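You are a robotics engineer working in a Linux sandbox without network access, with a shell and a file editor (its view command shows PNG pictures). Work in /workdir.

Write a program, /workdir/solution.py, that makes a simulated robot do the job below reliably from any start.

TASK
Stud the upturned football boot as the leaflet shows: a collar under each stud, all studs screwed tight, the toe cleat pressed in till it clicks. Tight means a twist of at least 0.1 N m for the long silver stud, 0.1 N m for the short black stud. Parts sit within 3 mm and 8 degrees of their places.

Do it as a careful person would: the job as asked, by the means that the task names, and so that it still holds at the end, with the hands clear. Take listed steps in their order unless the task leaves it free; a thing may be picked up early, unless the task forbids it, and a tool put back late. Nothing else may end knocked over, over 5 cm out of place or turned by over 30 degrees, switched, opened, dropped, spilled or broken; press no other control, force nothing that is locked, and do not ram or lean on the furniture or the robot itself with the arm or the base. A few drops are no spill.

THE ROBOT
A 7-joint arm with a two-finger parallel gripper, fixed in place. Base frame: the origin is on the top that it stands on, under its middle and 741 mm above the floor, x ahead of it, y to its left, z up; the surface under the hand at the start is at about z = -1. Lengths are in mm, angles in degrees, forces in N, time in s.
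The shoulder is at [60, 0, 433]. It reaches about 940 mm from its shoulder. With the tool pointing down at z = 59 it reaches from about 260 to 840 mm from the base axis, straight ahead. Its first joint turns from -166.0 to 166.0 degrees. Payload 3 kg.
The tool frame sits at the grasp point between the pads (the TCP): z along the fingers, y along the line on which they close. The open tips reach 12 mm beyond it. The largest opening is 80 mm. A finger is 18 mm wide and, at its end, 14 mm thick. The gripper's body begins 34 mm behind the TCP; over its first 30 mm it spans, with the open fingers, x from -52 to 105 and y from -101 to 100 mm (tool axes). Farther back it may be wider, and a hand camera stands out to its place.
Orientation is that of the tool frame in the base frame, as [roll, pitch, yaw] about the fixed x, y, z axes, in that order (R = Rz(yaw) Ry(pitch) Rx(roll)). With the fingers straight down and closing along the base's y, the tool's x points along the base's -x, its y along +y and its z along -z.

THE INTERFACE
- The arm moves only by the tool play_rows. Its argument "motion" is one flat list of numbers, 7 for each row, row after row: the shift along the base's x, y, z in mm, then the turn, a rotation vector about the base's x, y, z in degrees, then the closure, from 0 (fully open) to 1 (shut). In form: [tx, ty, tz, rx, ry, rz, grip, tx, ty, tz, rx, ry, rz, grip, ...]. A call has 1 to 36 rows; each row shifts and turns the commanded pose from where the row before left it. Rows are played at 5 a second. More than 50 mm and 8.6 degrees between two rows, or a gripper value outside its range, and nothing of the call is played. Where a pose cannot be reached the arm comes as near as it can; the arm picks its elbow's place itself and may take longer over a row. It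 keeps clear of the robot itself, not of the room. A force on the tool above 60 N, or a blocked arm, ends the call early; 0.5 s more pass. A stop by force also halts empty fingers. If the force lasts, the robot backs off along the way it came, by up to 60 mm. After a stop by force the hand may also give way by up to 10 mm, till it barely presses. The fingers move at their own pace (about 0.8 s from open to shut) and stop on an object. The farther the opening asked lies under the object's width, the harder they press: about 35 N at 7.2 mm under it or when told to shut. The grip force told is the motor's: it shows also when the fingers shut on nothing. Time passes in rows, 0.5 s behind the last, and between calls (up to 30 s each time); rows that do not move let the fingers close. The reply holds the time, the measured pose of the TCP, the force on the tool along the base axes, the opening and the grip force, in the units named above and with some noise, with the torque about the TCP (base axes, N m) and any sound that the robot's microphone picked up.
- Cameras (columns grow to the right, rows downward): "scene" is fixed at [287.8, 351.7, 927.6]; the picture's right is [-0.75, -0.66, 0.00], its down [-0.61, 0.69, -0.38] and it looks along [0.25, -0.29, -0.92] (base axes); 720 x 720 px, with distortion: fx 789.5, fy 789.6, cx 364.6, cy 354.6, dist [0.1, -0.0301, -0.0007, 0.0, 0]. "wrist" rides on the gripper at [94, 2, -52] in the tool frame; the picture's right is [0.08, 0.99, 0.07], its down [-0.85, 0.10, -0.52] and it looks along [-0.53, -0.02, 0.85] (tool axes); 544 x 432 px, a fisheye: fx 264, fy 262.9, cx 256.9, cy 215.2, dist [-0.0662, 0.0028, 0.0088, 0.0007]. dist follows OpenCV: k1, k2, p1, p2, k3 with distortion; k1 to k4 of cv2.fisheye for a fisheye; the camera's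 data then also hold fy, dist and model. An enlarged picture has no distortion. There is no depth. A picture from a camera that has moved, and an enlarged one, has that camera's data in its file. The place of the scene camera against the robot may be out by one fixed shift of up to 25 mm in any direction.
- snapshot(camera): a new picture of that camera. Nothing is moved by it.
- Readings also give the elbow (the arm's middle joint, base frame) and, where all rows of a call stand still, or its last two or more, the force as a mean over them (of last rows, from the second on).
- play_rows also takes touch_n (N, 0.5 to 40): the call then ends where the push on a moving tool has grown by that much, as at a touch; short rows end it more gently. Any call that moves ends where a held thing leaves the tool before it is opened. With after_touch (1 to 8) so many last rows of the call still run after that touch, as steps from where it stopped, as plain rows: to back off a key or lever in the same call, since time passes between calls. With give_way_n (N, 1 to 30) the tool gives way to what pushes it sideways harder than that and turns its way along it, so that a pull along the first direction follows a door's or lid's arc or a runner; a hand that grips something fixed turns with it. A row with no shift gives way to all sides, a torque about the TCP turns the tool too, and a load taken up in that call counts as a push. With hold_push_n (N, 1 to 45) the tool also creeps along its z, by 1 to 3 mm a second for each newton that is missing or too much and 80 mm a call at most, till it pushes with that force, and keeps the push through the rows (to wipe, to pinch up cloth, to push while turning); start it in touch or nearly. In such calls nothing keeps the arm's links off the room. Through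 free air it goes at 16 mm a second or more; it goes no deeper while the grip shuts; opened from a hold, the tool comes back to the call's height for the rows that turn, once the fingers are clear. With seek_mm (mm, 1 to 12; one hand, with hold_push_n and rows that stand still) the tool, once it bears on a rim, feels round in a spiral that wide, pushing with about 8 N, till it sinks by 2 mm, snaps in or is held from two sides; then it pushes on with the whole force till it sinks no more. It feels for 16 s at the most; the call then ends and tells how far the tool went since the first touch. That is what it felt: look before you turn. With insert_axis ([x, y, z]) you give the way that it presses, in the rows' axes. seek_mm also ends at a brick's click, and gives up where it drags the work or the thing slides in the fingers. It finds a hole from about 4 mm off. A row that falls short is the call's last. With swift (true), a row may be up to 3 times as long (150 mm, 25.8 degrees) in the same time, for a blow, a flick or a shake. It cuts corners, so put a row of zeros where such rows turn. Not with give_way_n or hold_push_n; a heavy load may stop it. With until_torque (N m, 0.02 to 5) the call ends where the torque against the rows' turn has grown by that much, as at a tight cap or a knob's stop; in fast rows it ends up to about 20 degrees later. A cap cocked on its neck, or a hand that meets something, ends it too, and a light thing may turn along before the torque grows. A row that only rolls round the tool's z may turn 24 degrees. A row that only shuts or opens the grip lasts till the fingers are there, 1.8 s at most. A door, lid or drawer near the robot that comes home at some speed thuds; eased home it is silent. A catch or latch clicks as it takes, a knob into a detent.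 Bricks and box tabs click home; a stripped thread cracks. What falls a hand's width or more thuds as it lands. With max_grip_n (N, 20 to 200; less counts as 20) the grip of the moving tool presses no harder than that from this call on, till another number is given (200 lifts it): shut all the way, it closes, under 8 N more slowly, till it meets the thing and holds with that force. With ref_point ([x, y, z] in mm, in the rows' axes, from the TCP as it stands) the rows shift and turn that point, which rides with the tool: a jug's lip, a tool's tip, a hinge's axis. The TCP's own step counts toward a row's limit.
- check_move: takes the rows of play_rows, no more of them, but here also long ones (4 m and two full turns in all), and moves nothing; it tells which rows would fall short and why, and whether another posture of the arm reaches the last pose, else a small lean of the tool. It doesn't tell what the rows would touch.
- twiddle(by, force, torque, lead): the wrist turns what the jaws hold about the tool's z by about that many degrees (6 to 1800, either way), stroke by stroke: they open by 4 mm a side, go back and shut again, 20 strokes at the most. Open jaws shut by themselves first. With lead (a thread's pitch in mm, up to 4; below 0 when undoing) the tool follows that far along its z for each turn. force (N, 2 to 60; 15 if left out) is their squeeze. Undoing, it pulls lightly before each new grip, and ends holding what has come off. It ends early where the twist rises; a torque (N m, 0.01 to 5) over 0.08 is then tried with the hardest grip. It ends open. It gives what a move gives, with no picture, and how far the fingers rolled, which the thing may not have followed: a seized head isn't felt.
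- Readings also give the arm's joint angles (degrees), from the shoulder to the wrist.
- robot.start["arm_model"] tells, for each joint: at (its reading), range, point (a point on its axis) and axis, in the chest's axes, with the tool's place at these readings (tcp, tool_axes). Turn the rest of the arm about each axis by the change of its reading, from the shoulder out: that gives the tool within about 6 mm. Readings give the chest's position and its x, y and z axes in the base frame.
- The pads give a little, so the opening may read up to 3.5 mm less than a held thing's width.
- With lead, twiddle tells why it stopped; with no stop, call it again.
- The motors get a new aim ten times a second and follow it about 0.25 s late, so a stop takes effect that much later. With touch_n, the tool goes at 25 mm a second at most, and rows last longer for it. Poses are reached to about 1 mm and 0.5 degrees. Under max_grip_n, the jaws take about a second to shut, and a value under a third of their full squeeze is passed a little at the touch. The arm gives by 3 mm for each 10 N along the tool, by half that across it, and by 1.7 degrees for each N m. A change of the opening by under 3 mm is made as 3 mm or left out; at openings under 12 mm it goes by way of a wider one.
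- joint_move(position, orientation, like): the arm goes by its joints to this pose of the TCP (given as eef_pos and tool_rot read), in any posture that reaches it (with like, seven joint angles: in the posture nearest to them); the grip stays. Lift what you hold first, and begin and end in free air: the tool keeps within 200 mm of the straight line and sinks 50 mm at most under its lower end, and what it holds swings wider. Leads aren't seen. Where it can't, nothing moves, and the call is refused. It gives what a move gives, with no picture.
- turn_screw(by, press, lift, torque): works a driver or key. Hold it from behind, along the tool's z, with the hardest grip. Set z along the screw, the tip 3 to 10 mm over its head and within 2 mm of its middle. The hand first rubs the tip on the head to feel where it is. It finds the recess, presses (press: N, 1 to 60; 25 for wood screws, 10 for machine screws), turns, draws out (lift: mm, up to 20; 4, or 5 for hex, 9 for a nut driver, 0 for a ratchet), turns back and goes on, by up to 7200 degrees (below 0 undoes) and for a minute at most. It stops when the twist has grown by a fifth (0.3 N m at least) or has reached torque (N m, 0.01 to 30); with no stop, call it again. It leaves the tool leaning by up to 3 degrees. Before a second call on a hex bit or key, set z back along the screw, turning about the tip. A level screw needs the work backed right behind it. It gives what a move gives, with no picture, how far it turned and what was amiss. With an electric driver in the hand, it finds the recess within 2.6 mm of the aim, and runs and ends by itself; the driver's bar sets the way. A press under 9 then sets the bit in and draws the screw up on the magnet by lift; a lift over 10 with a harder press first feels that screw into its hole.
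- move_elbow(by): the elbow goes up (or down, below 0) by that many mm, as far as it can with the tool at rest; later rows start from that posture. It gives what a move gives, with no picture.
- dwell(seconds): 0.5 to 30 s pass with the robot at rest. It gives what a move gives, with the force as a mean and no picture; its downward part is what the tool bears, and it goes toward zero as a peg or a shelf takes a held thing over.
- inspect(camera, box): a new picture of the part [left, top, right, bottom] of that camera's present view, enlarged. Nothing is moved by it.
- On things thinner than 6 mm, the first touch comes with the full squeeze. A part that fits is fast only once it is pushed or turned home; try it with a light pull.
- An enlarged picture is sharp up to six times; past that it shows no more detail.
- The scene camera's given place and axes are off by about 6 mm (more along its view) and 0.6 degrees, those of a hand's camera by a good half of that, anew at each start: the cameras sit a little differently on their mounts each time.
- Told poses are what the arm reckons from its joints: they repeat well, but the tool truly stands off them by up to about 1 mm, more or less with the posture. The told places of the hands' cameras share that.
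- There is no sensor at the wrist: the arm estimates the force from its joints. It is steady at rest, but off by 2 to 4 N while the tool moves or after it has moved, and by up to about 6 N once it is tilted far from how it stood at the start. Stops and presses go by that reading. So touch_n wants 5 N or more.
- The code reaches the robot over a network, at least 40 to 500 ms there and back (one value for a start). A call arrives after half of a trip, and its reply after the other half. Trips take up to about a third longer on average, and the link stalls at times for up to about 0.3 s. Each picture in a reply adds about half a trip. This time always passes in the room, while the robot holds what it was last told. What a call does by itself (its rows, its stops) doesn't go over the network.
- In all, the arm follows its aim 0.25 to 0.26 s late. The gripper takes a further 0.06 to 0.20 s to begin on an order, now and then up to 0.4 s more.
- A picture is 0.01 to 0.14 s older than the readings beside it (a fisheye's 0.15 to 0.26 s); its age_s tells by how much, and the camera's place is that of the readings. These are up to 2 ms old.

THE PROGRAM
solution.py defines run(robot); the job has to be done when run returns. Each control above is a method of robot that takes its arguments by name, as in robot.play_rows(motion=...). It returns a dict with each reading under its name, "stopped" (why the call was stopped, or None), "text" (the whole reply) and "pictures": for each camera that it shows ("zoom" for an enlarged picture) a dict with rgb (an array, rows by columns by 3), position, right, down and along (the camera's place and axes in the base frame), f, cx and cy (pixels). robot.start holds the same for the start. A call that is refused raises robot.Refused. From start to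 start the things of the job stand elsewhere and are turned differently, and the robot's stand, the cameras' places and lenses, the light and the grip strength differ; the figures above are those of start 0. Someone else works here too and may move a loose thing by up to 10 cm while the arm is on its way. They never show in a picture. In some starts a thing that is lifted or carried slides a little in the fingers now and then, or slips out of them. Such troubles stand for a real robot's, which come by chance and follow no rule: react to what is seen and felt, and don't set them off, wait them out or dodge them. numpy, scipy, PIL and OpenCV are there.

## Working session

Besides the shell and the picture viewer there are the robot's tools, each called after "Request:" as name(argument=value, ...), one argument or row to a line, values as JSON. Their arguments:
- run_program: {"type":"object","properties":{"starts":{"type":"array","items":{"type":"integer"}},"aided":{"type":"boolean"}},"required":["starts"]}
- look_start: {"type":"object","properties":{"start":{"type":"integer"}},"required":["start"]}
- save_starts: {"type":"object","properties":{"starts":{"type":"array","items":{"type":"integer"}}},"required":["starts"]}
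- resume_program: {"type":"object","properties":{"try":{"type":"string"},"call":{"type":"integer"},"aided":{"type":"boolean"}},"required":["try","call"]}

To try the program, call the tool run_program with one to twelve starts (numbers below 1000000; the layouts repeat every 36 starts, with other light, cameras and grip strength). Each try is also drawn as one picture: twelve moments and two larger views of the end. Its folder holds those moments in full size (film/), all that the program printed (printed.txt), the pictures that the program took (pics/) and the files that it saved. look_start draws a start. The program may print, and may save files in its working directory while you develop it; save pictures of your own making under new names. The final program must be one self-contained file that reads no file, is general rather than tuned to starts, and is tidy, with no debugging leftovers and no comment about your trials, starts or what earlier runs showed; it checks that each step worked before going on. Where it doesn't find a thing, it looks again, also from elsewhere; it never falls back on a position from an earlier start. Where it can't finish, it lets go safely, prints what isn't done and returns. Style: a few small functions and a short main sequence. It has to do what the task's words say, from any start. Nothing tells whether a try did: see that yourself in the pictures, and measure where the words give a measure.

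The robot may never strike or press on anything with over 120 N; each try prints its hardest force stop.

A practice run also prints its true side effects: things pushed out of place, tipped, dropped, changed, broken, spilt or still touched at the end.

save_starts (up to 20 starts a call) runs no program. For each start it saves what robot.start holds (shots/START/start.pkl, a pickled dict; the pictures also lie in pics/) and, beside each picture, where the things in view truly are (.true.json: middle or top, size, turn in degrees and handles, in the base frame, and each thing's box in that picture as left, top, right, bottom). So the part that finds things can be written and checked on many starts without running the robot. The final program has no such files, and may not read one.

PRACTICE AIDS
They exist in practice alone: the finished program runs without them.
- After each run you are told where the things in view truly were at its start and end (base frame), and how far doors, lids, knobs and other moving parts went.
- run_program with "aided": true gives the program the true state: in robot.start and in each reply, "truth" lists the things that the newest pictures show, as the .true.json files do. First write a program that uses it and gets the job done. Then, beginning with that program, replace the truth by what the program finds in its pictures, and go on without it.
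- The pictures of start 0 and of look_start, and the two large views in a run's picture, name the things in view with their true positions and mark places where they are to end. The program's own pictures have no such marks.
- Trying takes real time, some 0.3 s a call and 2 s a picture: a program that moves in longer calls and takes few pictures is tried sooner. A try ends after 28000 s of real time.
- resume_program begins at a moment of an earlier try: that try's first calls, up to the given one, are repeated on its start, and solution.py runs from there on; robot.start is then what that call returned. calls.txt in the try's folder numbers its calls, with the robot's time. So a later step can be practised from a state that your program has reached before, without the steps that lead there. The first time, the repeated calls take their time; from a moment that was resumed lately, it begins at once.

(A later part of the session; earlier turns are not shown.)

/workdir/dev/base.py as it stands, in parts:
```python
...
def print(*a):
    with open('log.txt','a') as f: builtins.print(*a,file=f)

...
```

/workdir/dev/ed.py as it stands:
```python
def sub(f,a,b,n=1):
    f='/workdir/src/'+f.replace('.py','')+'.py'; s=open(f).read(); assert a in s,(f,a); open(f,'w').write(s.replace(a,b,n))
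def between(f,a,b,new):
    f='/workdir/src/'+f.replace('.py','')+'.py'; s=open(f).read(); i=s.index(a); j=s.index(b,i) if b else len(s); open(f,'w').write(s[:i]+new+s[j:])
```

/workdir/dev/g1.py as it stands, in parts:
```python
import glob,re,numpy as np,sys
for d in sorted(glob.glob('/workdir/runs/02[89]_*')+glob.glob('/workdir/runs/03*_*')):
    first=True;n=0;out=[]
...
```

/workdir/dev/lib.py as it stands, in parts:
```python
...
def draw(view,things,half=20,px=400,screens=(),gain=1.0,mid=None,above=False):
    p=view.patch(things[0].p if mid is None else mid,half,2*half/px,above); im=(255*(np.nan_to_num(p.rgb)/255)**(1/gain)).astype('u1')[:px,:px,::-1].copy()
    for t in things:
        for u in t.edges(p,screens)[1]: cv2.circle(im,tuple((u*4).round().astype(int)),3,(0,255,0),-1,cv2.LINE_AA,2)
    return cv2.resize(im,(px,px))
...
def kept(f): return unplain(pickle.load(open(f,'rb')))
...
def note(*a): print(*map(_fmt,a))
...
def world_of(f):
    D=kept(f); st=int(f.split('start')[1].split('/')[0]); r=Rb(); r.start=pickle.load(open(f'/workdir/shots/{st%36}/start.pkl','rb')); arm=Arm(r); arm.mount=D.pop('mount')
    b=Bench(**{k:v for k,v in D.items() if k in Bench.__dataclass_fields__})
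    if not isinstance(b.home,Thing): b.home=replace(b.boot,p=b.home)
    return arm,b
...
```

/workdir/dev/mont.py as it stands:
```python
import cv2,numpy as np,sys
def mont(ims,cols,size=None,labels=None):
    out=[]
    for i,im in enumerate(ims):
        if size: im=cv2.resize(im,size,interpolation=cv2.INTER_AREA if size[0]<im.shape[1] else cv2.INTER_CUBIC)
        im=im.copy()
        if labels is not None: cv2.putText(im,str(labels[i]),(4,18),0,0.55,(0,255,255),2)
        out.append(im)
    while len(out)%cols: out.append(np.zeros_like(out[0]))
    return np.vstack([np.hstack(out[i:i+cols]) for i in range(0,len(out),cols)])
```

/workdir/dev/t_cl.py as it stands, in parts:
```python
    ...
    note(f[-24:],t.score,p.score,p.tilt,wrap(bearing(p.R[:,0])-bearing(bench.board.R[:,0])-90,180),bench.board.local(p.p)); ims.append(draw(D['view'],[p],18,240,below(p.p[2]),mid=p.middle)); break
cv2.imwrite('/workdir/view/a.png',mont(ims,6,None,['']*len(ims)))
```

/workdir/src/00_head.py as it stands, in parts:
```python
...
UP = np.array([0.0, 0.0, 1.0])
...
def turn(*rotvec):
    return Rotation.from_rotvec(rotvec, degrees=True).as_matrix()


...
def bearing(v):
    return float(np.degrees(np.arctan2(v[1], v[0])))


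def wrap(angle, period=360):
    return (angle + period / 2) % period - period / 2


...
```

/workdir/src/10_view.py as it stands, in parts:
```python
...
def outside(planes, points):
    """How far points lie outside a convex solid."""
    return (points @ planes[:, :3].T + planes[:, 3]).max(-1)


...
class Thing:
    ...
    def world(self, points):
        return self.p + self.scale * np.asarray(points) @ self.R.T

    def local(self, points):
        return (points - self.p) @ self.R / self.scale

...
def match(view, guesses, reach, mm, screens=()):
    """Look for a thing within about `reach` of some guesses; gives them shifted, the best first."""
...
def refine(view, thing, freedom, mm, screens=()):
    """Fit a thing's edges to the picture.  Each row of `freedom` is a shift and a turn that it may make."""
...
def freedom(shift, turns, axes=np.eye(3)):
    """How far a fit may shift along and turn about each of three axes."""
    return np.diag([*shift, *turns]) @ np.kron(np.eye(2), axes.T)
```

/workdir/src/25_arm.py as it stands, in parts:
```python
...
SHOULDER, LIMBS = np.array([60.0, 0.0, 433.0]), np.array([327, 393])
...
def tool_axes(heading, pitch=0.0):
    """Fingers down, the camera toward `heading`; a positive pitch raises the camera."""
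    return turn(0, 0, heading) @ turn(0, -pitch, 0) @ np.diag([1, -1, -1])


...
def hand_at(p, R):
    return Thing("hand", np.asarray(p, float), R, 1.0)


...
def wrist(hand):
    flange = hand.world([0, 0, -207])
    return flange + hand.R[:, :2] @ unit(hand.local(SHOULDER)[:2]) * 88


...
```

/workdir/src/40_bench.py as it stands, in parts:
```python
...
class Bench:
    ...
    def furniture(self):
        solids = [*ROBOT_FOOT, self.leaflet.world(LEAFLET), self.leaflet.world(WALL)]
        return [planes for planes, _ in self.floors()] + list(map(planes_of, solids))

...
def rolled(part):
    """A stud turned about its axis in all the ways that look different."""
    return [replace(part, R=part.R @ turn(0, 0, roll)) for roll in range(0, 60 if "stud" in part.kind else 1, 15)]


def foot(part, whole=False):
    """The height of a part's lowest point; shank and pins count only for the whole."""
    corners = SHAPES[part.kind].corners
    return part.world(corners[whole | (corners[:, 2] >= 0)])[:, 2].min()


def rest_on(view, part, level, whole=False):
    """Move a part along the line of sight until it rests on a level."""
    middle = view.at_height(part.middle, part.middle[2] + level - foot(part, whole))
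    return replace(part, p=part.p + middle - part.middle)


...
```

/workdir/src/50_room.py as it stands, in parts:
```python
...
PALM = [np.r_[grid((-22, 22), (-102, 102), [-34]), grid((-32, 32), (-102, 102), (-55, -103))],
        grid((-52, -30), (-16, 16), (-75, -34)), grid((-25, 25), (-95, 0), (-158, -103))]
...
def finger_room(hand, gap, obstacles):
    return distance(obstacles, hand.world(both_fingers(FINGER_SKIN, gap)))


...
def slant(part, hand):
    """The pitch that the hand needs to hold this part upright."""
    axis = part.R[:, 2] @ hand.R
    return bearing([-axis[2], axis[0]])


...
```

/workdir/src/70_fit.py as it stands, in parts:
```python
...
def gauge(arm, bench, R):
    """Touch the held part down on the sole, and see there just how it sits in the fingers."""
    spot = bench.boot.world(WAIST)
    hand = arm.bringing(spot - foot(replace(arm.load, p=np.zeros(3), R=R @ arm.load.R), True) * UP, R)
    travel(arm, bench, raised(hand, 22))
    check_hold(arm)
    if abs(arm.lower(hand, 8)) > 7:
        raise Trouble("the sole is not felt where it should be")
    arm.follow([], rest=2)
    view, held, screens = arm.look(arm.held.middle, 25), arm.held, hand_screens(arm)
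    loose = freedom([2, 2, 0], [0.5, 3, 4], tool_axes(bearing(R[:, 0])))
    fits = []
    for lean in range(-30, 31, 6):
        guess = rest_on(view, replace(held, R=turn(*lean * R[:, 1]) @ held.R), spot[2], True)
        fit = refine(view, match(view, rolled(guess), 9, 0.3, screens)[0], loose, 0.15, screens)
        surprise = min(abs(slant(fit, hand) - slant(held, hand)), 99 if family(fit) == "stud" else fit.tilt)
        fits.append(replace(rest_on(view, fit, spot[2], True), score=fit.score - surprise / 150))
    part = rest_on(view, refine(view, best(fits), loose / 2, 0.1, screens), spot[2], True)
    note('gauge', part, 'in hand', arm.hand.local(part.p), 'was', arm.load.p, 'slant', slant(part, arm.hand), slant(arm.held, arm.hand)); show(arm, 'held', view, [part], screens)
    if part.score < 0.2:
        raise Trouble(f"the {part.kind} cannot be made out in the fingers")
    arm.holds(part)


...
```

```bash
cd /workdir && for r in 030_start23 029_start17; do awk '/===== fit_part cleat/{p=1} p' runs/$r/log.txt | grep "^gauge\|^offer\|^TROU\|^pressed" | cut -c1-200; done; cd dev; cat > t_g.py <<'EOF'
from lib import *
import re
ims=[];lab=[]
for d in sorted(glob.glob('/workdir/runs/02[89]_*')+glob.glob('/workdir/runs/030_*')):
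  for f in sorted(glob.glob(d+'/f0[4-9]*_held.pkl')):
    D=kept(f)
    if D['load'].kind!='cleat': continue
    v,h,l,sc=D['view'],D['hand'],D['load'],D['screens']
    held=replace(l,p=h.world(l.p),R=h.R@l.R); z=foot(D['things'][0],True)
    loose=freedom([2,2,0],[.5,3,4],tool_axes(bearing(h.R[:,0])))
    out=[]
    for lean in range(-30,31,6):
        g=rest_on(v,replace(held,R=turn(*lean*h.R[:,1])@held.R),z,True)
        fit=refine(v,match(v,[g],9,.3,sc)[0],loose,.15,sc); out.append(fit.score)
        if lean==0: f0=fit; f1=refine(v,g,loose,.15,sc)
    note(f[-24:-9],'dz',foot(held,True)-z,np.array(out),f1.score,h.local(f0.p)-l.p)
    ims.append(draw(v,[f0],18,240,sc,1.0,mid=f0.middle)); lab.append(f[-24:-9]); break
cv2.imwrite('/workdir/view/a.png',mont(ims,7,None,lab))
EOF
OMP_NUM_THREADS=1 python3 t_g.py
```

```text
gauge <cleat [515.97 264.14 121.78] yaw -35.6 tilt 21.3 s 0.9467 sc 0.81> in hand [-3.42  0.2  11.31] was [-0.11  0.41 12.85] slant 21.45 -0.10
offer cleat 0 before [-0.05  0.29 10.32] after [-0.12  0.13 10.32] sunk -2.74
offer cleat 0.80 before [ 1.07 -0.16 10.12] after [ 1.02 -0.3  10.12] sunk -2.54
offer cleat -0.80 before [-0.94  0.29 10.22] after [-1.04  0.23 10.22] sunk -2.64
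TROUBLE the cleat does not go in
gauge <cleat [514.78 262.98 122.  ] yaw 145.0 tilt 24.3 s 0.9467 sc 0.77> in hand [ 0.36  0.21 12.72] was [-3.42  0.2  11.31] slant -2.81 21.45
offer cleat 0 before [0.21 0.19 9.78] after [-0.24  0.21  0.18] sunk 7.40
pressed -0.38 True
gauge <cleat [ 442.57 -152.57  128.35] yaw -89.3 tilt 11.0 s 1.0255 sc 0.68> in hand [-6.71  0.14 14.  ] was [-8.38 -0.03 13.42] slant 33.95 45.00
offer cleat 0 before [-0.03 -0.14 10.74] after [-0.03 -0.14 10.64] sunk -2.44
offer cleat 0.80 before [ 0.77  0.25 10.64] after [ 0.87  0.35 10.44] sunk -2.24
offer cleat -0.80 before [-1.    0.09 10.75] after [-1.03  0.19 10.74] sunk -2.54
TROUBLE the cleat does not go in
gauge <cleat [ 443.57 -155.02  127.  ] yaw -90.1 tilt 0.7 s 1.0255 sc 0.67> in hand [-8.88  0.63 15.23] was [-6.71  0.14 14.  ] slant 34.48 33.95
offer cleat 0 before [-0.02 -0.45  9.51] after [-0.12 -0.25  8.31] sunk -0.11
offer cleat 0.80 before [ 0.58  0.15 10.51] after [ 1.01 -0.31  1.02] sunk 7.18
pressed -1.00  snap
8_start11/f0609 dz 0.80 [0.52 0.22 0.23 0.78 0.73 0.73 0.7  0.53 0.45 0.27 0.04] 0.69 [-0.8   0.61  0.74]
8_start20/f0601 dz 0.60 [0.65 0.65 0.63 0.65 0.68 0.77 0.82 0.71 0.36 0.24 0.2 ] 0.76 [-0.71  0.18  0.33]
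8_start22/f0615 dz 0.63 [0.46 0.4  0.35 0.39 0.32 0.8  0.64 0.59 0.43 0.25 0.16] 0.79 [-0.84  0.44  0.63]
8_start29/f0579 dz 0.19 [0.1  0.55 0.53 0.56 0.64 0.78 0.79 0.74 0.36 0.43 0.38] 0.71 [-0.56 -0.47 -0.06]
8_start31/f0596 dz 0.61 [0.67 0.63 0.57 0.56 0.61 0.72 0.63 0.6  0.55 0.71 0.71] 0.74 [-0.42  0.49  0.45]
8_start33/f0525 dz -0.02 [ 0.32  0.65  0.33  0.32  0.45  0.86  0.8   0.61  0.24  0.08 -0.09] 0.68 [-0.7  -0.9  -0.02]
29_start1/f0631 dz 0.44 [0.44 0.37 0.55 0.44 0.45 0.95 0.87 0.87 0.27 0.2  0.32] 0.91 [-0.03  0.75  0.46]
9_start12/f0612 dz 0.52 [0.59 0.79 0.78 0.56 0.41 0.78 0.65 0.57 0.29 0.21 0.05] 0.78 [-0.91 -0.12  0.52]
9_start17/f0605 dz 0.66 [0.6  0.58 0.67 0.67 0.7  0.68 0.56 0.58 0.61 0.61 0.61] 0.62 [-0.35  0.14  0.58]
29_start2/f0508 dz 0.71 [ 0.69  0.8   0.73  0.56  0.71  0.72  0.75  0.63  0.18  0.29 -0.07] 0.70 [-1.19  0.32  0.6 ]
9_start21/f0566 dz 0.65 [ 0.39  0.72  0.53  0.61  0.78  0.93  0.92  0.84 -0.13  0.19  0.03] 0.83 [-0.03 -0.02  0.71]
29_start3/f0602 dz 0.62 [0.65 0.56 0.4  0.44 0.43 0.69 0.7  0.69 0.36 0.3  0.53] 0.69 [-1.17  0.05  0.63]
29_start5/f0594 dz 0.74 [0.62 0.62 0.65 0.59 0.72 0.93 0.86 0.83 0.55 0.45 0.35] 0.92 [-0.63  0.18  0.52]
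29_start6/f0514 dz 0.42 [0.3  0.42 0.52 0.34 0.8  0.76 0.83 0.48 0.37 0.17 0.11] 0.78 [-2.94  0.55  0.16]
29_start8/f0566 dz 0.91 [ 0.33  0.63  0.67  0.62  0.64  0.6   0.65  0.49  0.26  0.12 -0.35] 0.60 [-1.25  0.19  0.81]
29_start9/f0529 dz 0.90 [0.45 0.37 0.33 0.42 0.45 0.78 0.71 0.64 0.44 0.26 0.39] 0.45 [-0.97 -0.77  0.9 ]
30_start0/f0521 dz 0.65 [0.78 0.84 0.8  0.8  0.83 0.83 0.82 0.82 0.48 0.25 0.45] 0.84 [-0.6   0.2   0.37]
0_start10/f0552 dz 0.58 [0.45 0.21 0.33 0.63 0.37 0.53 0.53 0.18 0.45 0.69 0.61] 0.44 [-0.83  0.13 -0.01]
0_start13/f0669 dz 0.59 [0.76 0.63 0.49 0.78 0.78 0.78 0.61 0.6  0.04 0.43 0.23] 0.68 [-0.34  0.04  0.49]
0_start14/f0570 dz 2.64 [0.5  0.46 0.23 0.33 0.35 0.63 0.57 0.46 0.14 0.32 0.36] 0.37 [-0.89 -0.82  2.64]
0_start15/f0557 dz 0.65 [0.76 0.77 0.65 0.52 0.75 0.74 0.75 0.67 0.33 0.11 0.17] 0.74 [-1.01  0.14  0.26]
0_start16/f0521 dz 0.63 [0.37 0.39 0.38 0.37 0.5  0.77 0.59 0.58 0.45 0.14 0.13] 0.57 [ 0.1  -0.23  0.63]
0_start18/f0577 dz 0.66 [ 0.66  0.58  0.59  0.64  0.63  0.67  0.66  0.66  0.12  0.36 -0.08] 0.67 [-0.05  0.    0.7 ]
0_start19/f0510 dz 0.18 [ 0.59  0.37  0.65  0.67  0.62  0.63  0.69  0.65  0.38 -0.08  0.  ] 0.63 [-0.42 -0.31  0.15]
0_start23/f0777 dz 0.75 [0.75 0.39 0.84 0.46 0.48 0.68 0.7  0.61 0.47 0.24 0.22] 0.63 [-0.08 -0.48  0.75]
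0_start24/f0527 dz 0.97 [0.78 0.81 0.58 0.61 0.67 0.66 0.66 0.51 0.38 0.16 0.02] 0.73 [-0.61 -0.24  0.97]
0_start25/f0571 dz 0.30 [0.74 0.71 0.74 0.7  0.69 0.78 0.75 0.67 0.38 0.25 0.25] 0.80 [-0.29  0.25  0.19]
```

View /workdir/view/a.png

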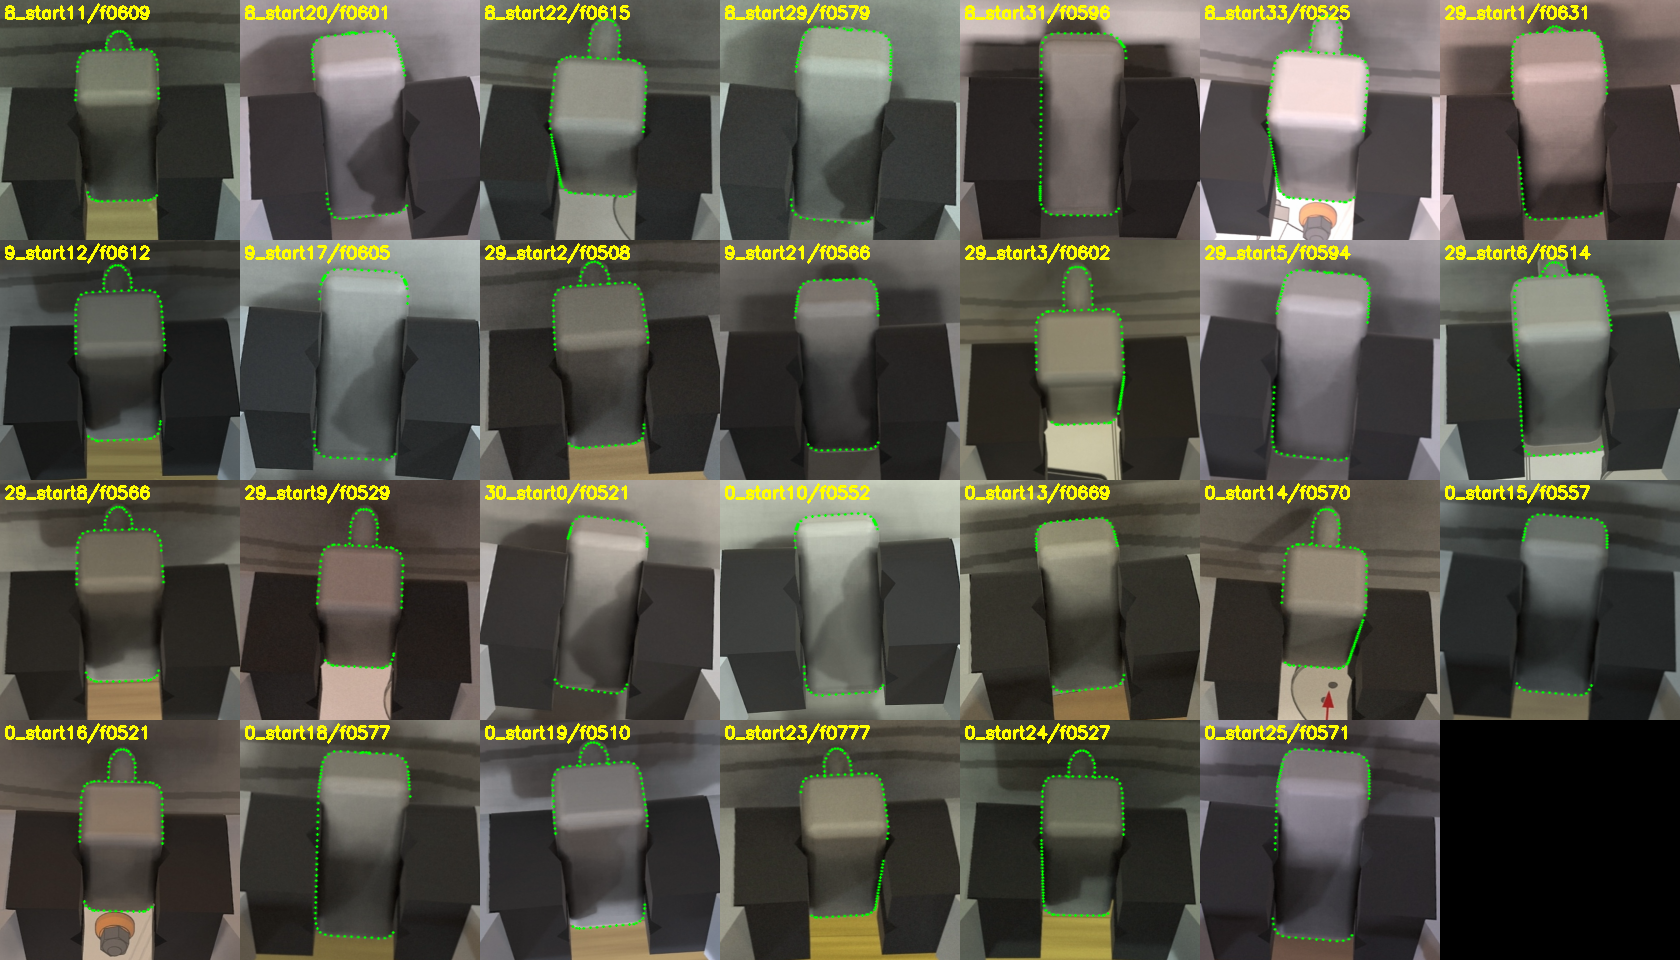

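```bash
cd /workdir/dev; cat > t_g2.py <<'EOF'
from lib import *
import re
res=collections.defaultdict(list)
for d in sorted(glob.glob('/workdir/runs/02[89]_*')+glob.glob('/workdir/runs/030_*')):
  for f in sorted(glob.glob(d+'/f0[4-9]*_held.pkl')):
    D=kept(f)
    if D['load'].kind!='cleat': continue
    v,h,l,sc=D['view'],D['hand'],D['load'],D['screens']
    held=replace(l,p=h.world(l.p),R=h.R@l.R); z=foot(D['things'][0],True); A=tool_axes(bearing(h.R[:,0]))
    tip=lambda t:np.r_[((t.world([0,0,-7])-held.world([0,0,-7]))@A)[:2],slant(t,h)-slant(held,h),wrap(bearing(t.R[:,0])-bearing(h.R[:,0]),180)]
    res['run'].append(tip(D['things'][0]))
    for name,turns,reach in [('a',[.5,3,4],9),('b',[.5,1,4],5),('c',[.5,0,4],5),('d',[0,1,1],5)]:
        loose=freedom([2,2,0],turns,A)
        g=rest_on(v,held,z,True)
        fit=rest_on(v,refine(v,match(v,[g],reach,.3,sc)[0],loose,.15,sc),z,True)
        fit=rest_on(v,refine(v,fit,loose/2,.1,sc),z,True); res[name].append(tip(fit))
    break
for k,r in res.items():
    r=np.array(r); print(k,np.median(r,0),r.std(0)); print(r.T.round(1))
EOF
OMP_NUM_THREADS=1 python3 t_g2.py
```

```text
run [-0.01  0.07 -1.8   0.05] [1.53 0.4  6.29 0.52]
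[[  0.   -0.5   0.4   0.6  -1.5   0.5   0.4  -0.2   3.   -0.2  -0.   -0.   -0.4   0.1  -0.9   0.1   0.    3.6  -0.   -0.3  -0.4   0.5   1.5   1.   -5.7  -0.3  -0. ]
 [  0.6   0.2   0.7  -0.4   0.1  -0.8   0.6  -0.2   0.1   0.3   0.    0.    0.2   0.1   0.2  -0.7   0.2   0.7   0.1  -0.8   0.1  -0.3  -0.1  -0.3  -0.2  -0.3   0.3]
 [ -1.8   0.1  -2.8  -2.6   6.1  -2.1  -1.3  -0.8 -11.   -1.9   1.2  -2.8  -0.1  -2.2  -0.   -2.3  -1.3 -20.1  -1.5  -1.9  -2.3  -1.6  -5.8  -3.1  21.5  -1.3  -0.7]
 [  0.4   0.4   0.5   0.7  -0.6   0.4  -0.6  -0.6   0.5  -0.6   0.3   0.6   1.1  -0.3  -0.1   0.1  -0.2   0.1   0.3  -0.1  -0.4  -0.4   0.3  -0.1  -1.1   0.5  -0.6]]
a [-0.07  0.15 -1.7  -0.19] [0.8  0.44 2.07 0.51]
[[-0.1  0.2 -0.3 -0.   0.1 -0.2  1.  -0.7  0.1 -0.6  1.3 -0.7  0.5 -2.6 -1.1 -0.5 -0.  -0.6  1.  -0.3 -0.3  0.5  1.6 -0.1  0.6 -0.3 -0. ]
 [ 0.6  0.2  0.6 -0.4  0.5 -0.9  0.8 -0.2  0.2  0.3  0.   0.   0.2  0.7  0.2 -0.7  0.2  0.2 -0.1 -0.8  0.2 -0.3 -0.1 -0.3 -0.6 -0.3  0.3]
 [-2.2 -3.  -2.1 -2.  -0.3 -1.5 -3.9 -0.7  0.8 -1.7 -5.4 -1.8 -3.9  4.7 -0.2 -1.7 -1.2 -0.  -5.5 -1.9 -2.3 -1.6 -6.  -1.  -2.1 -1.2 -0.6]
 [ 0.1  0.8 -0.4  0.1 -0.7 -0.2  0.8 -0.8  0.6  0.2 -0.3  0.3  0.4  0.9 -0.4 -0.6 -0.2  0.8 -0.5 -0.2 -0.2 -0.5  0.2 -0.4 -0.3  0.6 -0.6]]
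b [-0.21  0.1  -1.52 -0.07] [0.46 0.43 0.93 0.58]
[[-0.2 -0.2 -0.2 -0.2  0.  -0.2  0.7 -0.7  0.2 -0.6  0.6 -0.6  0.3 -0.5 -1.1 -0.5 -0.3 -0.6 -0.2 -0.4 -0.6  0.5  0.6 -0.1  0.5 -0.3 -0.1]
 [ 0.6  0.4  0.6 -0.5  0.5 -0.9  0.8 -0.1  0.2  0.3 -0.   0.   0.2  0.2  0.2 -0.7  0.2  0.1  0.1 -0.8  0.2 -0.3 -0.  -0.3 -0.5 -0.3  0.3]
 [-2.1 -1.6 -2.1 -1.2 -0.1 -1.4 -3.1 -0.7  0.3 -1.6 -2.9 -1.7 -3.1 -1.5 -0.2 -1.6 -0.1  0.  -1.  -1.8 -1.5 -1.5 -2.8 -0.9 -2.  -1.2 -0.4]
 [ 0.1  1.9 -0.4  0.  -0.8 -0.2  0.8 -0.8  0.6  0.3 -0.4  0.4  0.4 -0.2 -0.4 -0.6 -0.4  0.4  0.4 -0.1 -0.1 -0.5  0.5 -0.5 -0.3  0.6 -0.6]]
c [-0.49  0.14  0.    0.12] [0.39 0.4  0.   0.71]
[[-0.6 -0.7 -1.4 -0.6  0.  -0.3 -0.4 -1.   0.2 -1.  -0.2 -0.5 -0.4 -1.4 -1.2 -0.5 -0.3 -0.6 -0.5 -0.4 -1.  -0.3 -0.3 -0.4 -0.5 -1.  -0.2]
 [ 0.6  0.2  0.4 -0.5  0.5 -0.8  0.8 -0.1  0.2  0.3  0.1  0.1  0.2  0.2  0.2 -0.7  0.2  0.1  0.1 -0.8  0.1 -0.4  0.1 -0.3 -0.3 -0.3  0.3]
 [-0.   0.   0.  -0.   0.   0.   0.  -0.   0.  -0.  -0.   0.   0.  -0.   0.   0.   0.   0.  -0.  -0.  -0.  -0.   0.  -0.  -0.   0.  -0. ]
 [ 0.2  0.4 -1.7 -0.2 -0.8  0.1  0.9 -0.7  0.6 -0.4  0.2  1.   0.8 -0.4 -0.4 -0.6 -0.4  0.5  0.3  0.2 -0.1 -1.3  0.8 -0.8  1.2  0.9 -0.4]]
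d [-0.21  0.09 -1.53  0.  ] [0.45 0.42 0.92 0.42]
[[-0.2 -0.2 -0.3 -0.2  0.  -0.2  0.7 -0.7  0.2 -0.6  0.6 -0.7  0.2 -0.5 -1.1 -0.5 -0.3 -0.6 -0.2 -0.4 -0.6  0.5  0.6 -0.1  0.5 -0.4 -0.1]
 [ 0.6  0.2  0.6 -0.4  0.6 -0.9  0.7 -0.1  0.2  0.3  0.   0.1  0.2  0.2  0.2 -0.7  0.2  0.1  0.1 -0.8  0.2 -0.2  0.  -0.3 -0.5 -0.3  0.3]
 [-2.1 -1.7 -2.  -1.1 -0.2 -1.4 -3.1 -0.6  0.3 -1.6 -2.9 -1.7 -3.  -1.6 -0.2 -1.6 -0.1  0.  -1.  -1.8 -1.5 -1.5 -2.7 -1.  -2.  -1.2 -0.4]
 [ 0.2  0.8 -0.4 -0.1  0.1 -0.1  0.8 -0.7  0.6  0.  -0.1  0.6  0.4  0.1 -0.4 -0.6 -0.4  0.3  0.4  0.1 -0.1 -0.3  0.5 -0.4 -0.2  0.6 -0.5]]
```

```bash
cd /workdir/dev && cat > e9.py <<'EOF'
from ed import *
sub('70_fit','''    loose = freedom([2, 2, 0], [0.5, 3, 4], tool_axes(bearing(R[:, 0])))
    fits = []
    for lean in range(-30, 31, 6):
''','''    firm = held.kind == "cleat"  # its flat sides do not turn between the pads
    loose = freedom([2, 2, 0], [0.5, 1, 1] if firm else [0.5, 3, 4], tool_axes(bearing(R[:, 0])))
    fits = []
    for lean in [0] if firm else range(-30, 31, 6):
''')
sub('70_fit','rolled(guess), 9, 0.3','rolled(guess), 5 if firm else 9, 0.3')
EOF
python3 e9.py; cd ..; sed -n 455,475p runs/030_start0/log.txt | cut -c1-250; echo; sed -n 60,135p runs/030_start13/log.txt | grep -v "check_move would" | cut -c1-250
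```

```text
  #355 play5  t 1100.00 [495.7,152.3,159.5] [179.8,0.1,-88.0] F [0.4,-0.4,2.0] Tz -0.04 o 12.60 q [2,19,14,144,-14,19,-63]
  #356 play6 {'touch_n': 6} t 1102.00 [496.1,152.1,141.9] [179.9,0.1,-88.0] F [0.4,-0.3,1.0] Tz 0.02 o 12.60 q [4,22,12,143,-16,16,-61]
  #357 play13 {'touch_n': 6} t 1104.60 [496.5,151.9,137.5] [179.8,0.1,-88.0] F [0.4,-0.2,-0.8] Tz 0.06 o 12.60 q [4,23,12,142,-17,16,-61] stopped in row 9: the force on the tool changed by as much as was asked
  #358 play2  t 1105.80 [496.5,151.9,137.5] [179.9,0.1,-88.0] F [0.1,-0.4,-1.0] Tz 0.06 o 12.60 q [4,23,12,142,-17,16,-61]
  #359 inspect
gauge <black stud [495.99 147.09 123.12] yaw -53.1 tilt 20.8 s 0.9364 sc 0.39> in hand [ 4.81  0.65 14.38] was [ 4.46  0.14 14.49] slant -20.86 -20.10
  #360 play12  t 1109.90 [451.9,57.7,164.4] [179.9,0.1,-88.0] F [-0.1,-1.5,0.9] Tz -0.01 o 12.60 q [-8,12,14,156,-12,14,-75]
  #361 inspect
sight <blue collar [452.04  52.68 116.2 ] yaw -42.7 tilt 0.0 s 0.9364 sc 0.89> [0.13 0.3  0.  ] slid 0.58 0.49
  #362 play3  t 1111.90 [452.6,52.4,162.9] [179.9,21.0,-88.6] F [0.7,0.1,1.4] Tz -0.14 o 12.60 q [-47,18,49,154,28,16,-119]
  #363 play2  t 1113.10 [452.2,51.8,149.4] [179.8,20.9,-88.1] F [-0.2,-1.6,1.6] Tz -0.01 o 12.60 q [-45,21,46,154,26,14,-118]
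  #364 play1  t 1114.10 [453.0,52.2,147.8] [179.8,20.9,-88.1] F [0.1,-2.3,1.1] Tz 0.13 o 12.60 q [-44,22,45,154,26,13,-118]
  #365 play19 {'touch_n': 6} t 1116.10 [452.6,51.9,144.5] [179.6,20.7,-88.0] F [0.0,-3.6,5.0] Tz 0.07 o 12.60 q [-43,22,44,154,25,13,-118] stops so far: 1, the hardest at 60 N stopped in row 6: the force on the tool passed its limit at 60 N (the read
offer black stud 0 before [-0.12  0.25 16.46] after [ 0.22 -0.21 13.16] sunk 0.98
  #366 play13 {'ref_point': [-0.7693793255819514, 0.5497911123410262, -15.144863451431434]} t 1119.50 [451.9,51.7,143.3] [179.6,21.1,-132.7] F [2.2,1.7,7.9] Tz -0.09 o 12.60 q [-51,33,58,158,46,-16,-95] stops so far: 1, the hardest at 60 N
  #367 play5  t 1121.30 [451.9,51.7,143.3] [179.5,21.0,-133.3] F [2.1,0.0,-6.8] Tz 0.03 o 12.60 q [-51,33,58,158,47,-16,-95] stops so far: 1, the hardest at 60 N
catch 0.80 0.00
  #368 play2 {'max_grip_n': 20} t 1122.70 [451.4,51.4,144.1] [179.5,21.0,-133.3] F [0.2,0.7,0.8] Tz -0.14 o 21.60 q [-51,32,59,158,47,-16,-95] stops so far: 1, the hardest at 60 N
  #369 play5  t 1124.50 [451.3,51.7,173.9] [179.5,21.0,-133.3] F [0.1,-2.0,1.5] Tz -0.19 o 21.60 q [-56,24,65,160,48,-9,-92] stops so far: 1, the hardest at 60 N
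===== screw_in black stud [76, 26.70, 0] 0
  #370 play7  t 1126.80 [451.7,52.5,173.9] [180.0,-0.1,-127.2] F [0.8,0.1,-0.1] Tz 0.06 o 21.60 q [6,9,1,156,-1,14,-44] stops so far: 1, the hardest at 60 N

  #56 play3  t 201.60 [562.4,124.4,329.9] [-179.8,-25.2,-166.0] F [1.5,-2.2,1.8] Tz -0.17 o 16.20 q [12,16,2,110,-1,79,0]
  #57 inspect
  #58 play9  t 231.00 [365.6,125.4,330.4] [-179.7,-24.7,-157.8] F [2.8,-0.4,2.0] Tz -0.04 o 16.20 q [16,-14,6,148,1,71,-1]
  #59 play3  t 232.20 [366.0,125.3,330.4] [-179.7,-24.8,-157.8] F [2.9,-0.4,1.9] Tz -0.03 o 16.20 q [16,-14,6,148,1,71,-1]
  #60 inspect
  #61 play21  t 248.70 [386.2,-188.1,330.1] [179.8,-25.0,150.3] F [1.1,0.1,3.2] Tz -0.07 o 16.20 q [-11,-7,-19,139,-2,72,2]
  #62 play3  t 249.80 [386.3,-187.8,330.2] [179.8,-25.0,150.3] F [0.9,0.3,3.1] Tz -0.07 o 16.20 q [-11,-7,-19,139,-2,72,2]
  #63 inspect
  #64 play25  t 279.90 [788.7,281.1,329.4] [-179.9,-0.1,-159.1] F [1.1,1.6,-1.0] Tz -0.41 o 16.20 q [20,53,2,53,-2,75,1]
  #65 play3  t 281.00 [788.8,280.8,329.6] [-179.9,-0.1,-159.2] F [1.1,1.5,-0.6] Tz -0.41 o 16.20 q [20,53,2,53,-2,75,1]
  #66 inspect
  #67 play9  t 294.70 [672.9,482.1,329.7] [-179.9,-0.1,-142.0] F [1.4,-1.0,-1.8] Tz -0.02 o 16.20 q [34,52,7,53,-6,74,2]
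  #68 play3  t 295.80 [673.2,481.5,330.4] [180.0,0.0,-142.0] F [1.2,-0.8,0.6] Tz 0.02 o 16.20 q [34,52,7,54,-6,74,2]
  #69 inspect
  #70 play11  t 301.20 [444.3,473.9,330.6] [179.8,-23.0,-128.7] F [2.2,0.0,1.6] Tz -0.02 o 16.20 q [41,31,13,87,-6,85,4]
  #71 play3  t 302.40 [444.6,473.9,330.4] [179.8,-23.0,-128.7] F [2.3,0.0,1.3] Tz 0.00 o 16.20 q [41,31,13,87,-6,85,4]
  #72 inspect
  #73 play12  t 306.80 [228.1,295.2,329.8] [179.8,-25.0,-119.5] F [4.2,-1.2,-0.3] Tz -0.19 o 16.20 q [42,-13,19,146,4,72,-4]
  #74 play3  t 307.90 [228.4,295.3,329.7] [179.8,-25.1,-119.6] F [4.0,-1.0,-0.4] Tz -0.18 o 16.20 q [42,-13,19,146,4,72,-4]
  #75 inspect
  #76 play36  t 319.70 [278.1,-247.2,330.1] [179.7,-24.9,131.3] F [2.1,0.7,2.4] Tz -0.14 o 16.20 q [-15,-17,-34,148,-8,72,8]
  #77 play8  t 321.90 [224.5,-285.8,330.2] [179.8,-24.7,119.9] F [1.9,1.0,2.2] Tz -0.03 o 16.20 q [-21,-18,-39,148,-10,72,9]
  #78 play1  t 322.60 [224.5,-285.8,330.2] [179.8,-24.7,119.9] F [1.8,1.0,2.2] Tz -0.06 o 16.20 q [-21,-18,-39,148,-10,72,9]
  #79 join0 {'position': [224.29866774859067, -286.10916874315797, 330.06], 'orientation': [179.93991395487404, -24.910019247005884, 119.85969075418647], 'like': [-60.13333117719237, -14.235235029230424, 0.0, 147.79823840214678, 0.0, 71.3469987673846
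  #80 play3  t 325.70 [224.4,-286.1,330.5] [-179.8,-24.9,119.8] F [0.9,-0.8,3.2] Tz -0.11 o 16.20 q [-60,-14,0,148,0,71,0]
  #81 inspect
survey blue collar 0.45 t128 [881. 380.   2.]; blue collar 0.47 t54 [922. 422.   4.]; silver stud 0.48 t180 [730. 195.  16.]; blue collar 0.48 t62 [887. 391.   4.]; silver stud 0.74 t0 [412. -35.  21.]; silver stud 0.78 t0 [380. -63.  21.]; black stu
plan <blue collar [774.11 249.19  -6.94] yaw -137.0 tilt 0.0 s 0.9398 sc 0.97> heading -22.50 pitch -5.00 slant -5.00 room 15.38
  #82 play32  t 336.80 [773.2,248.1,330.3] [-180.0,4.8,-161.4] F [1.6,-0.3,-0.3] Tz -0.18 o 29.20 q [-2,44,30,74,-24,62,12]
  #83 play13  t 339.90 [773.4,248.5,36.6] [179.9,4.9,-161.4] F [1.7,1.3,0.6] Tz -0.22 o 29.20 q [5,74,21,64,-30,42,14]
  #84 inspect
seen <blue collar [774.47 249.44  -6.94] yaw -137.2 tilt 0.0 s 0.9398 sc 0.90> [-304.03   72.29 -120.  ]
  #85 play1  t 341.30 [773.7,248.8,28.6] [179.9,4.9,-161.4] F [1.3,0.5,1.0] Tz -0.18 o 29.20 q [5,75,21,63,-30,42,14]
  #86 play6 {'touch_n': 6} t 343.10 [774.4,248.7,11.2] [179.9,5.0,-161.4] F [0.7,-0.6,0.7] Tz -0.11 o 29.20 q [6,78,20,60,-30,42,13]
  #87 play5 {'touch_n': 6} t 344.60 [774.0,248.6,6.4] [179.9,4.9,-161.4] F [0.8,0.9,0.5] Tz -0.06 o 29.20 q [6,79,20,59,-30,42,13]
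  #88 play2 {'max_grip_n': 20} t 346.00 [774.0,248.6,6.7] [-179.9,5.4,-161.4] F [2.0,0.9,1.2] Tz -0.11 o 18.90 q [6,79,20,60,-30,41,13]
  #89 play5  t 347.80 [774.2,248.6,36.7] [-180.0,5.0,-161.4] F [0.7,-0.1,-1.7] Tz -0.17 o 18.90 q [5,74,21,64,-29,42,14]
placing -15.00 -5.40 0.26
  #90 play15  t 350.60 [660.4,196.9,195.5] [-179.5,3.2,-157.7] F [1.0,-0.9,-0.3] Tz -0.10 o 0.00 q [-10,37,30,110,-29,37,15] heard: thud stopped in row 11: the held thing left the tool
TROUBLE the hand is stopped on its way
===== fit_part blue collar [-90, 20, 0] 1
  #91 play10  t 353.20 [514.2,112.1,239.5] [179.8,0.2,-166.1] F [2.5,-0.6,1.1] Tz -0.13 o 0.00 q [-25,8,38,144,-10,30,7]
  #92 play1  t 353.90 [514.1,112.6,249.4] [179.8,0.1,-166.1] F [1.8,-0.4,-1.4] Tz -0.12 o 0.00 q [-26,6,39,144,-7,32,5]
  #93 join0 {'position': [514.3056285267066, 112.799325896517, 250.0], 'orientation': [179.9400287685646, 0.06002865235170609, -166.04516700505187], 'like': [13.943967959543286, 4.82288516352223, 0.0, 143.65243398511464, 0.0, 31.464663594443806, -0.0
  #94 play3  t 357.00 [514.1,113.1,239.9] [-179.9,0.0,-166.1] F [1.0,0.5,0.9] Tz -0.04 o 0.00 q [12,6,2,144,0,30,0]
  #95 snapshot
relocate <boot [513.84 112.29 109.6 ] yaw -138.8 tilt 0.0 s 0.9398 sc 0.90> [ 0.98  0.29 -0.  ]
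  #96 inspect
  #97 play14  t 360.80 [623.0,1.8,329.4] [-179.9,-25.2,-179.8] F [1.3,0.8,1.9] Tz -0.12 o 0.00 q [4,24,-5,99,2,83,-1]
  #98 play3  t 362.00 [623.0,2.1,329.5] [-179.9,-25.1,-179.8] F [1.3,0.9,2.2] Tz -0.12 o 0.00 q [4,24,-5,99,2,83,-1]
  #99 inspect
  #100 play9  t 390.90 [415.3,-20.6,329.6] [179.9,-24.8,176.7] F [3.2,-1.7,2.2] Tz -0.30 o 0.00 q [3,-10,-6,143,-1,71,1]
  #101 play3  t 392.10 [415.5,-20.7,330.8] [179.9,-24.8,176.7] F [2.8,-1.4,1.9] Tz -0.26 o 0.00 q [3,-10,-6,143,-1,72,1]
  #102 inspect
  #103 play16  t 425.90 [743.1,185.8,330.0] [180.0,-2.6,-165.0] F [2.3,0.5,1.4] Tz -0.26 o 0.00 q [15,35,0,82,0,65,0]
  #104 play3  t 427.10 [743.1,185.6,330.1] [180.0,-2.6,-165.0] F [2.2,0.5,1.7] Tz -0.29 o 0.00 q [15,35,0,82,0,65,0]
  #105 inspect
  #106 play7  t 450.10 [691.0,317.0,330.1] [180.0,-2.6,-153.5] F [0.9,0.2,0.5] Tz -0.16 o 0.00 q [23,35,5,82,-3,65,2]
  #107 play3  t 451.20 [691.3,316.6,330.1] [-180.0,-2.5,-153.5] F [0.6,0.5,0.6] Tz -0.17 o 0.00 q [23,35,5,82,-3,65,2]
  #108 inspect
  #109 play11  t 476.70 [470.0,235.6,329.9] [179.6,-25.1,-149.9] F [2.3,-0.1,1.7] Tz -0.06 o 0.00 q [23,9,7,120,-1,76,0]
  #110 play3  t 477.90 [470.3,235.8,329.9] [179.6,-25.1,-149.9] F [2.4,-0.1,1.6] Tz -0.07 o 0.00 q [23,9,7,120,-1,76,0]
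  #111 inspect
survey silver stud 0.73 t0 [413. -35.  21.]; silver stud 0.73 t0 [380. -64.  21.]; black stud 0.87 t0 [355.  30.  21.]; black stud 0.88 t0 [323.   2.  21.]; black stud 0.91 t0 [384.  -2.  21.]; black stud 0.94 t0 [351. -31.  21.]; blue collar 0.95 t1
  #112 check_move every row is in reach
  #113 check_move every row is in reach
plan <blue collar [618.62 223.88   4.34] yaw -138.1 tilt 0.0 s 0.9398 sc 0.98> heading -30.00 pitch 40.00 slant 40.00 room 4.45
  #114 play8  t 495.60 [620.3,224.7,330.7] [-180.0,-39.7,-168.5] F [2.3,-1.9,2.6] Tz -0.27 o 28.90 q [18,44,3,67,4,108,9]
  #115 play12  t 497.80 [620.6,223.9,113.0] [-179.7,-40.4,-168.8] F [3.4,-1.3,4.9] Tz -0.41 o 28.90 q [18,63,3,66,3,91,8] stops so far: 1, the hardest at 60 N stopped in row 9: the force on the tool passed its limit at 60 N (the readings are from aft
TROUBLE the hand is stopped on its way
===== fit_part blue collar [-90, 20, 0] 2
  #116 play17  t 501.80 [513.5,111.8,240.0] [-180.0,0.2,-165.9] F [2.2,-0.4,0.1] Tz -0.23 o 28.90 q [13,6,0,144,0,30,0] stops so far: 1, the hardest at 60 N
  #117 play3  t 503.00 [513.5,112.0,239.9] [-180.0,0.1,-165.9] F [2.1,-0.4,0.0] Tz -0.23 o 28.90 q [13,6,0,144,0,30,0] stops so far: 1, the hardest at 60 N
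  #118 snapshot
relocate <boot [513.34 112.16 109.6 ] yaw -138.8 tilt 0.0 s 0.9398 sc 0.91> [ 0.48 -0.1   0.  ]
  #119 inspect
```

```bash
cd /workdir; grep "#115 " runs/030_start13/log.txt; sed -n 135,160p runs/030_start13/log.txt | grep -v "check_move would" | cut -c1-200; cd dev; python3 - <<'EOF'
from lib import *
arm,bench=world_of('/workdir/runs/030_start13/bench111.pkl')
R=Rotation.from_euler('xyz',[-179.7,-40.4,-168.8],True).as_matrix()
for z in (113,100,80,60,48,18):
    h=hand_at([620.6,223.9,z],R); F=bench.furniture()
    links=np.r_[h.world(np.outer([-150, -200, -250], UP)), np.linspace(wrist(h), SHOULDER, 12)[:3]]
    print(z,[round(outside(o,h.world(arm.skin)).min()) for o in F],[round(outside(o,links).min()-65) for o in F], finger_room(h,29,F))
h=hand_at([620.6,223.9,100],R)
print(bench.boot.local(h.p),bench.boot.local(h.world(arm.lens.pos)),bench.boot.local(h.world(PALM[0])))
EOF
```

```text
  #115 play12  t 497.80 [620.6,223.9,113.0] [-179.7,-40.4,-168.8] F [3.4,-1.3,4.9] Tz -0.41 o 28.90 q [18,63,3,66,3,91,8] stops so far: 1, the hardest at 60 N stopped in row 9: the force on the tool passed its limit at 60 N (the readings are from after the stop)
  #119 inspect
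  #120 check_move every row is in reach
  #121 check_move every row is in reach
plan <blue collar [618.62 223.88   4.34] yaw -138.1 tilt 0.0 s 0.9398 sc 0.98> heading -30.00 pitch 40.00 slant 40.00 room 4.45
  #122 play12  t 509.80 [621.3,224.3,239.8] [-179.7,-40.1,-169.0] F [2.5,-2.7,2.0] Tz -0.23 o 28.90 q [18,50,4,70,3,100,9] stops so far: 1, the hardest at 60 N
  #123 play10  t 512.30 [620.4,224.5,50.1] [-179.8,-40.1,-168.9] F [3.4,-1.6,3.9] Tz -0.40 o 28.90 q [18,71,3,61,3,88,8] stops so far: 1, the hardest at 60 N
  #124 inspect
seen <blue collar [618.94 223.59   4.34] yaw -137.2 tilt 0.0 s 0.9398 sc 0.87> [-162.59  -15.08 -108.  ]
  #125 check_move every row is in reach
  #126 play1  t 515.10 [621.0,223.7,42.4] [179.6,-39.9,-168.5] F [2.8,-1.5,3.2] Tz -0.28 o 28.90 q [18,72,3,60,3,88,8] stops so far: 1, the hardest at 60 N
  #127 play6 {'touch_n': 6} t 516.90 [620.3,223.7,24.1] [179.6,-40.0,-168.5] F [3.6,-1.6,3.0] Tz -0.29 o 28.90 q [18,75,3,57,3,87,8] stops so far: 1, the hardest at 60 N
  #128 play4 {'touch_n': 6} t 518.20 [621.0,224.1,20.0] [-179.8,-40.1,-168.9] F [2.9,-2.5,3.2] Tz -0.43 o 28.90 q [18,76,3,56,2,88,8] stops so far: 1, the hardest at 60 N
  #129 play2 {'max_grip_n': 20} t 519.40 [621.0,224.2,19.9] [-179.8,-40.1,-168.9] F [2.8,-2.3,3.4] Tz -0.42 o 18.60 q [18,76,3,56,2,88,8] stops so far: 1, the hardest at 60 N
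  #130 play5  t 520.90 [620.9,224.2,49.8] [-179.8,-40.1,-168.9] F [2.1,-2.3,1.9] Tz -0.36 o 18.60 q [18,71,3,60,2,88,8] stops so far: 1, the hardest at 60 N
  #131 check_move every row is in reach
placing -30.00 40.10 0.00
  #132 play11  t 523.90 [531.3,136.4,195.3] [-179.8,-40.0,-168.9] F [4.5,-3.0,0.9] Tz -0.50 o 18.60 q [13,34,2,106,2,80,4] stops so far: 1, the hardest at 60 N
  #133 play6  t 525.70 [532.0,137.0,147.0] [-179.8,-40.1,-168.9] F [4.1,-2.5,3.4] Tz -0.27 o 18.60 q [13,40,2,104,1,76,4] stops so far: 1, the hardest at 60 N
  #134 play6 {'touch_n': 6} t 527.40 [531.2,137.0,128.9] [-179.8,-40.1,-168.9] F [2.6,-1.2,2.6] Tz -0.16 o 18.60 q [13,42,2,104,1,74,4] stops so far: 1, the hardest at 60 N
  #135 play12 {'touch_n': 6} t 529.40 [531.8,137.2,125.6] [-179.8,-40.1,-168.9] F [4.5,-2.3,2.6] Tz -0.29 o 18.60 q [13,42,2,104,1,74,4] stops so far: 1, the hardest at 60 N stopped in row 7: the forc
  #136 play2  t 530.30 [531.8,137.2,125.6] [-179.8,-40.1,-168.9] F [4.6,-2.1,2.2] Tz -0.26 o 18.60 q [13,42,2,104,1,74,4] stops so far: 1, the hardest at 60 N
  #137 inspect
gauge <blue collar [529.88 137.02 109.68] yaw -136.4 tilt 0.4 s 0.9398 sc 0.87> in hand [-8.79  0.24 13.42] was [-8.39 -0.16 13.28] slant 39.68 40.10
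  #138 play11  t 533.50 [619.0,159.0,159.2] [-180.0,-40.2,-168.9] F [3.2,-0.4,3.5] Tz -0.02 o 18.60 q [14,53,2,78,1,90,4] stops so far: 1, the hardest at 60 N
  #139 inspect
sight <insert [590.52 155.08 109.6 ] yaw -48.8 tilt 0.0 s 0.9398 sc 0.93> [-1.71 -0.16  0.  ] slid 0.04 0.85
113 [112, 101, 255, 88, 93, 32, 425, 460, 127, 211] [169, 158, 255, 145, 150, 53, 363, 394, 167, 207] 2.807790437507947
100 [99, 88, 255, 75, 80, 23, 425, 460, 121, 211] [156, 145, 243, 132, 137, 53, 363, 394, 161, 207] 2.807790437507947
80 [79, 68, 255, 60, 67, 18, 425, 459, 111, 211] [136, 125, 237, 112, 117, 53, 363, 393, 151, 207] 2.807790437507947
60 [59, 48, 255, 54, 57, 14, 425, 459, 101, 211] [116, 105, 221, 92, 97, 53, 363, 393, 141, 207] 2.807790437507947
48 [47, 36, 255, 42, 48, 12, 425, 458, 95, 211] [104, 93, 211, 80, 85, 53, 363, 393, 135, 207] 2.807790437507947
18 [17, 6, 255, 12, 19, 3, 425, 458, 80, 211] [74, 63, 187, 50, 55, 53, 363, 392, 120, 207] -1.4270640627480198
[-163.73  -14.25  -10.21] [-131.01  -29.47   92.36] [[-145.53  100.39    2.6 ]
 [-253.58  -87.88    1.73]
 [-114.67   82.53   32.94]
 [-222.72 -105.74   32.08]
 [-165.14  111.59   12.72]
 [-193.93  127.94   51.62]
 [-273.19  -76.68   11.85]
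 [-301.98  -60.33   50.75]
 [-120.25   85.63   56.86]
 [-149.04  101.97   95.75]
 [-228.3  -102.64   55.99]
 [-257.09  -86.3    94.89]]
```

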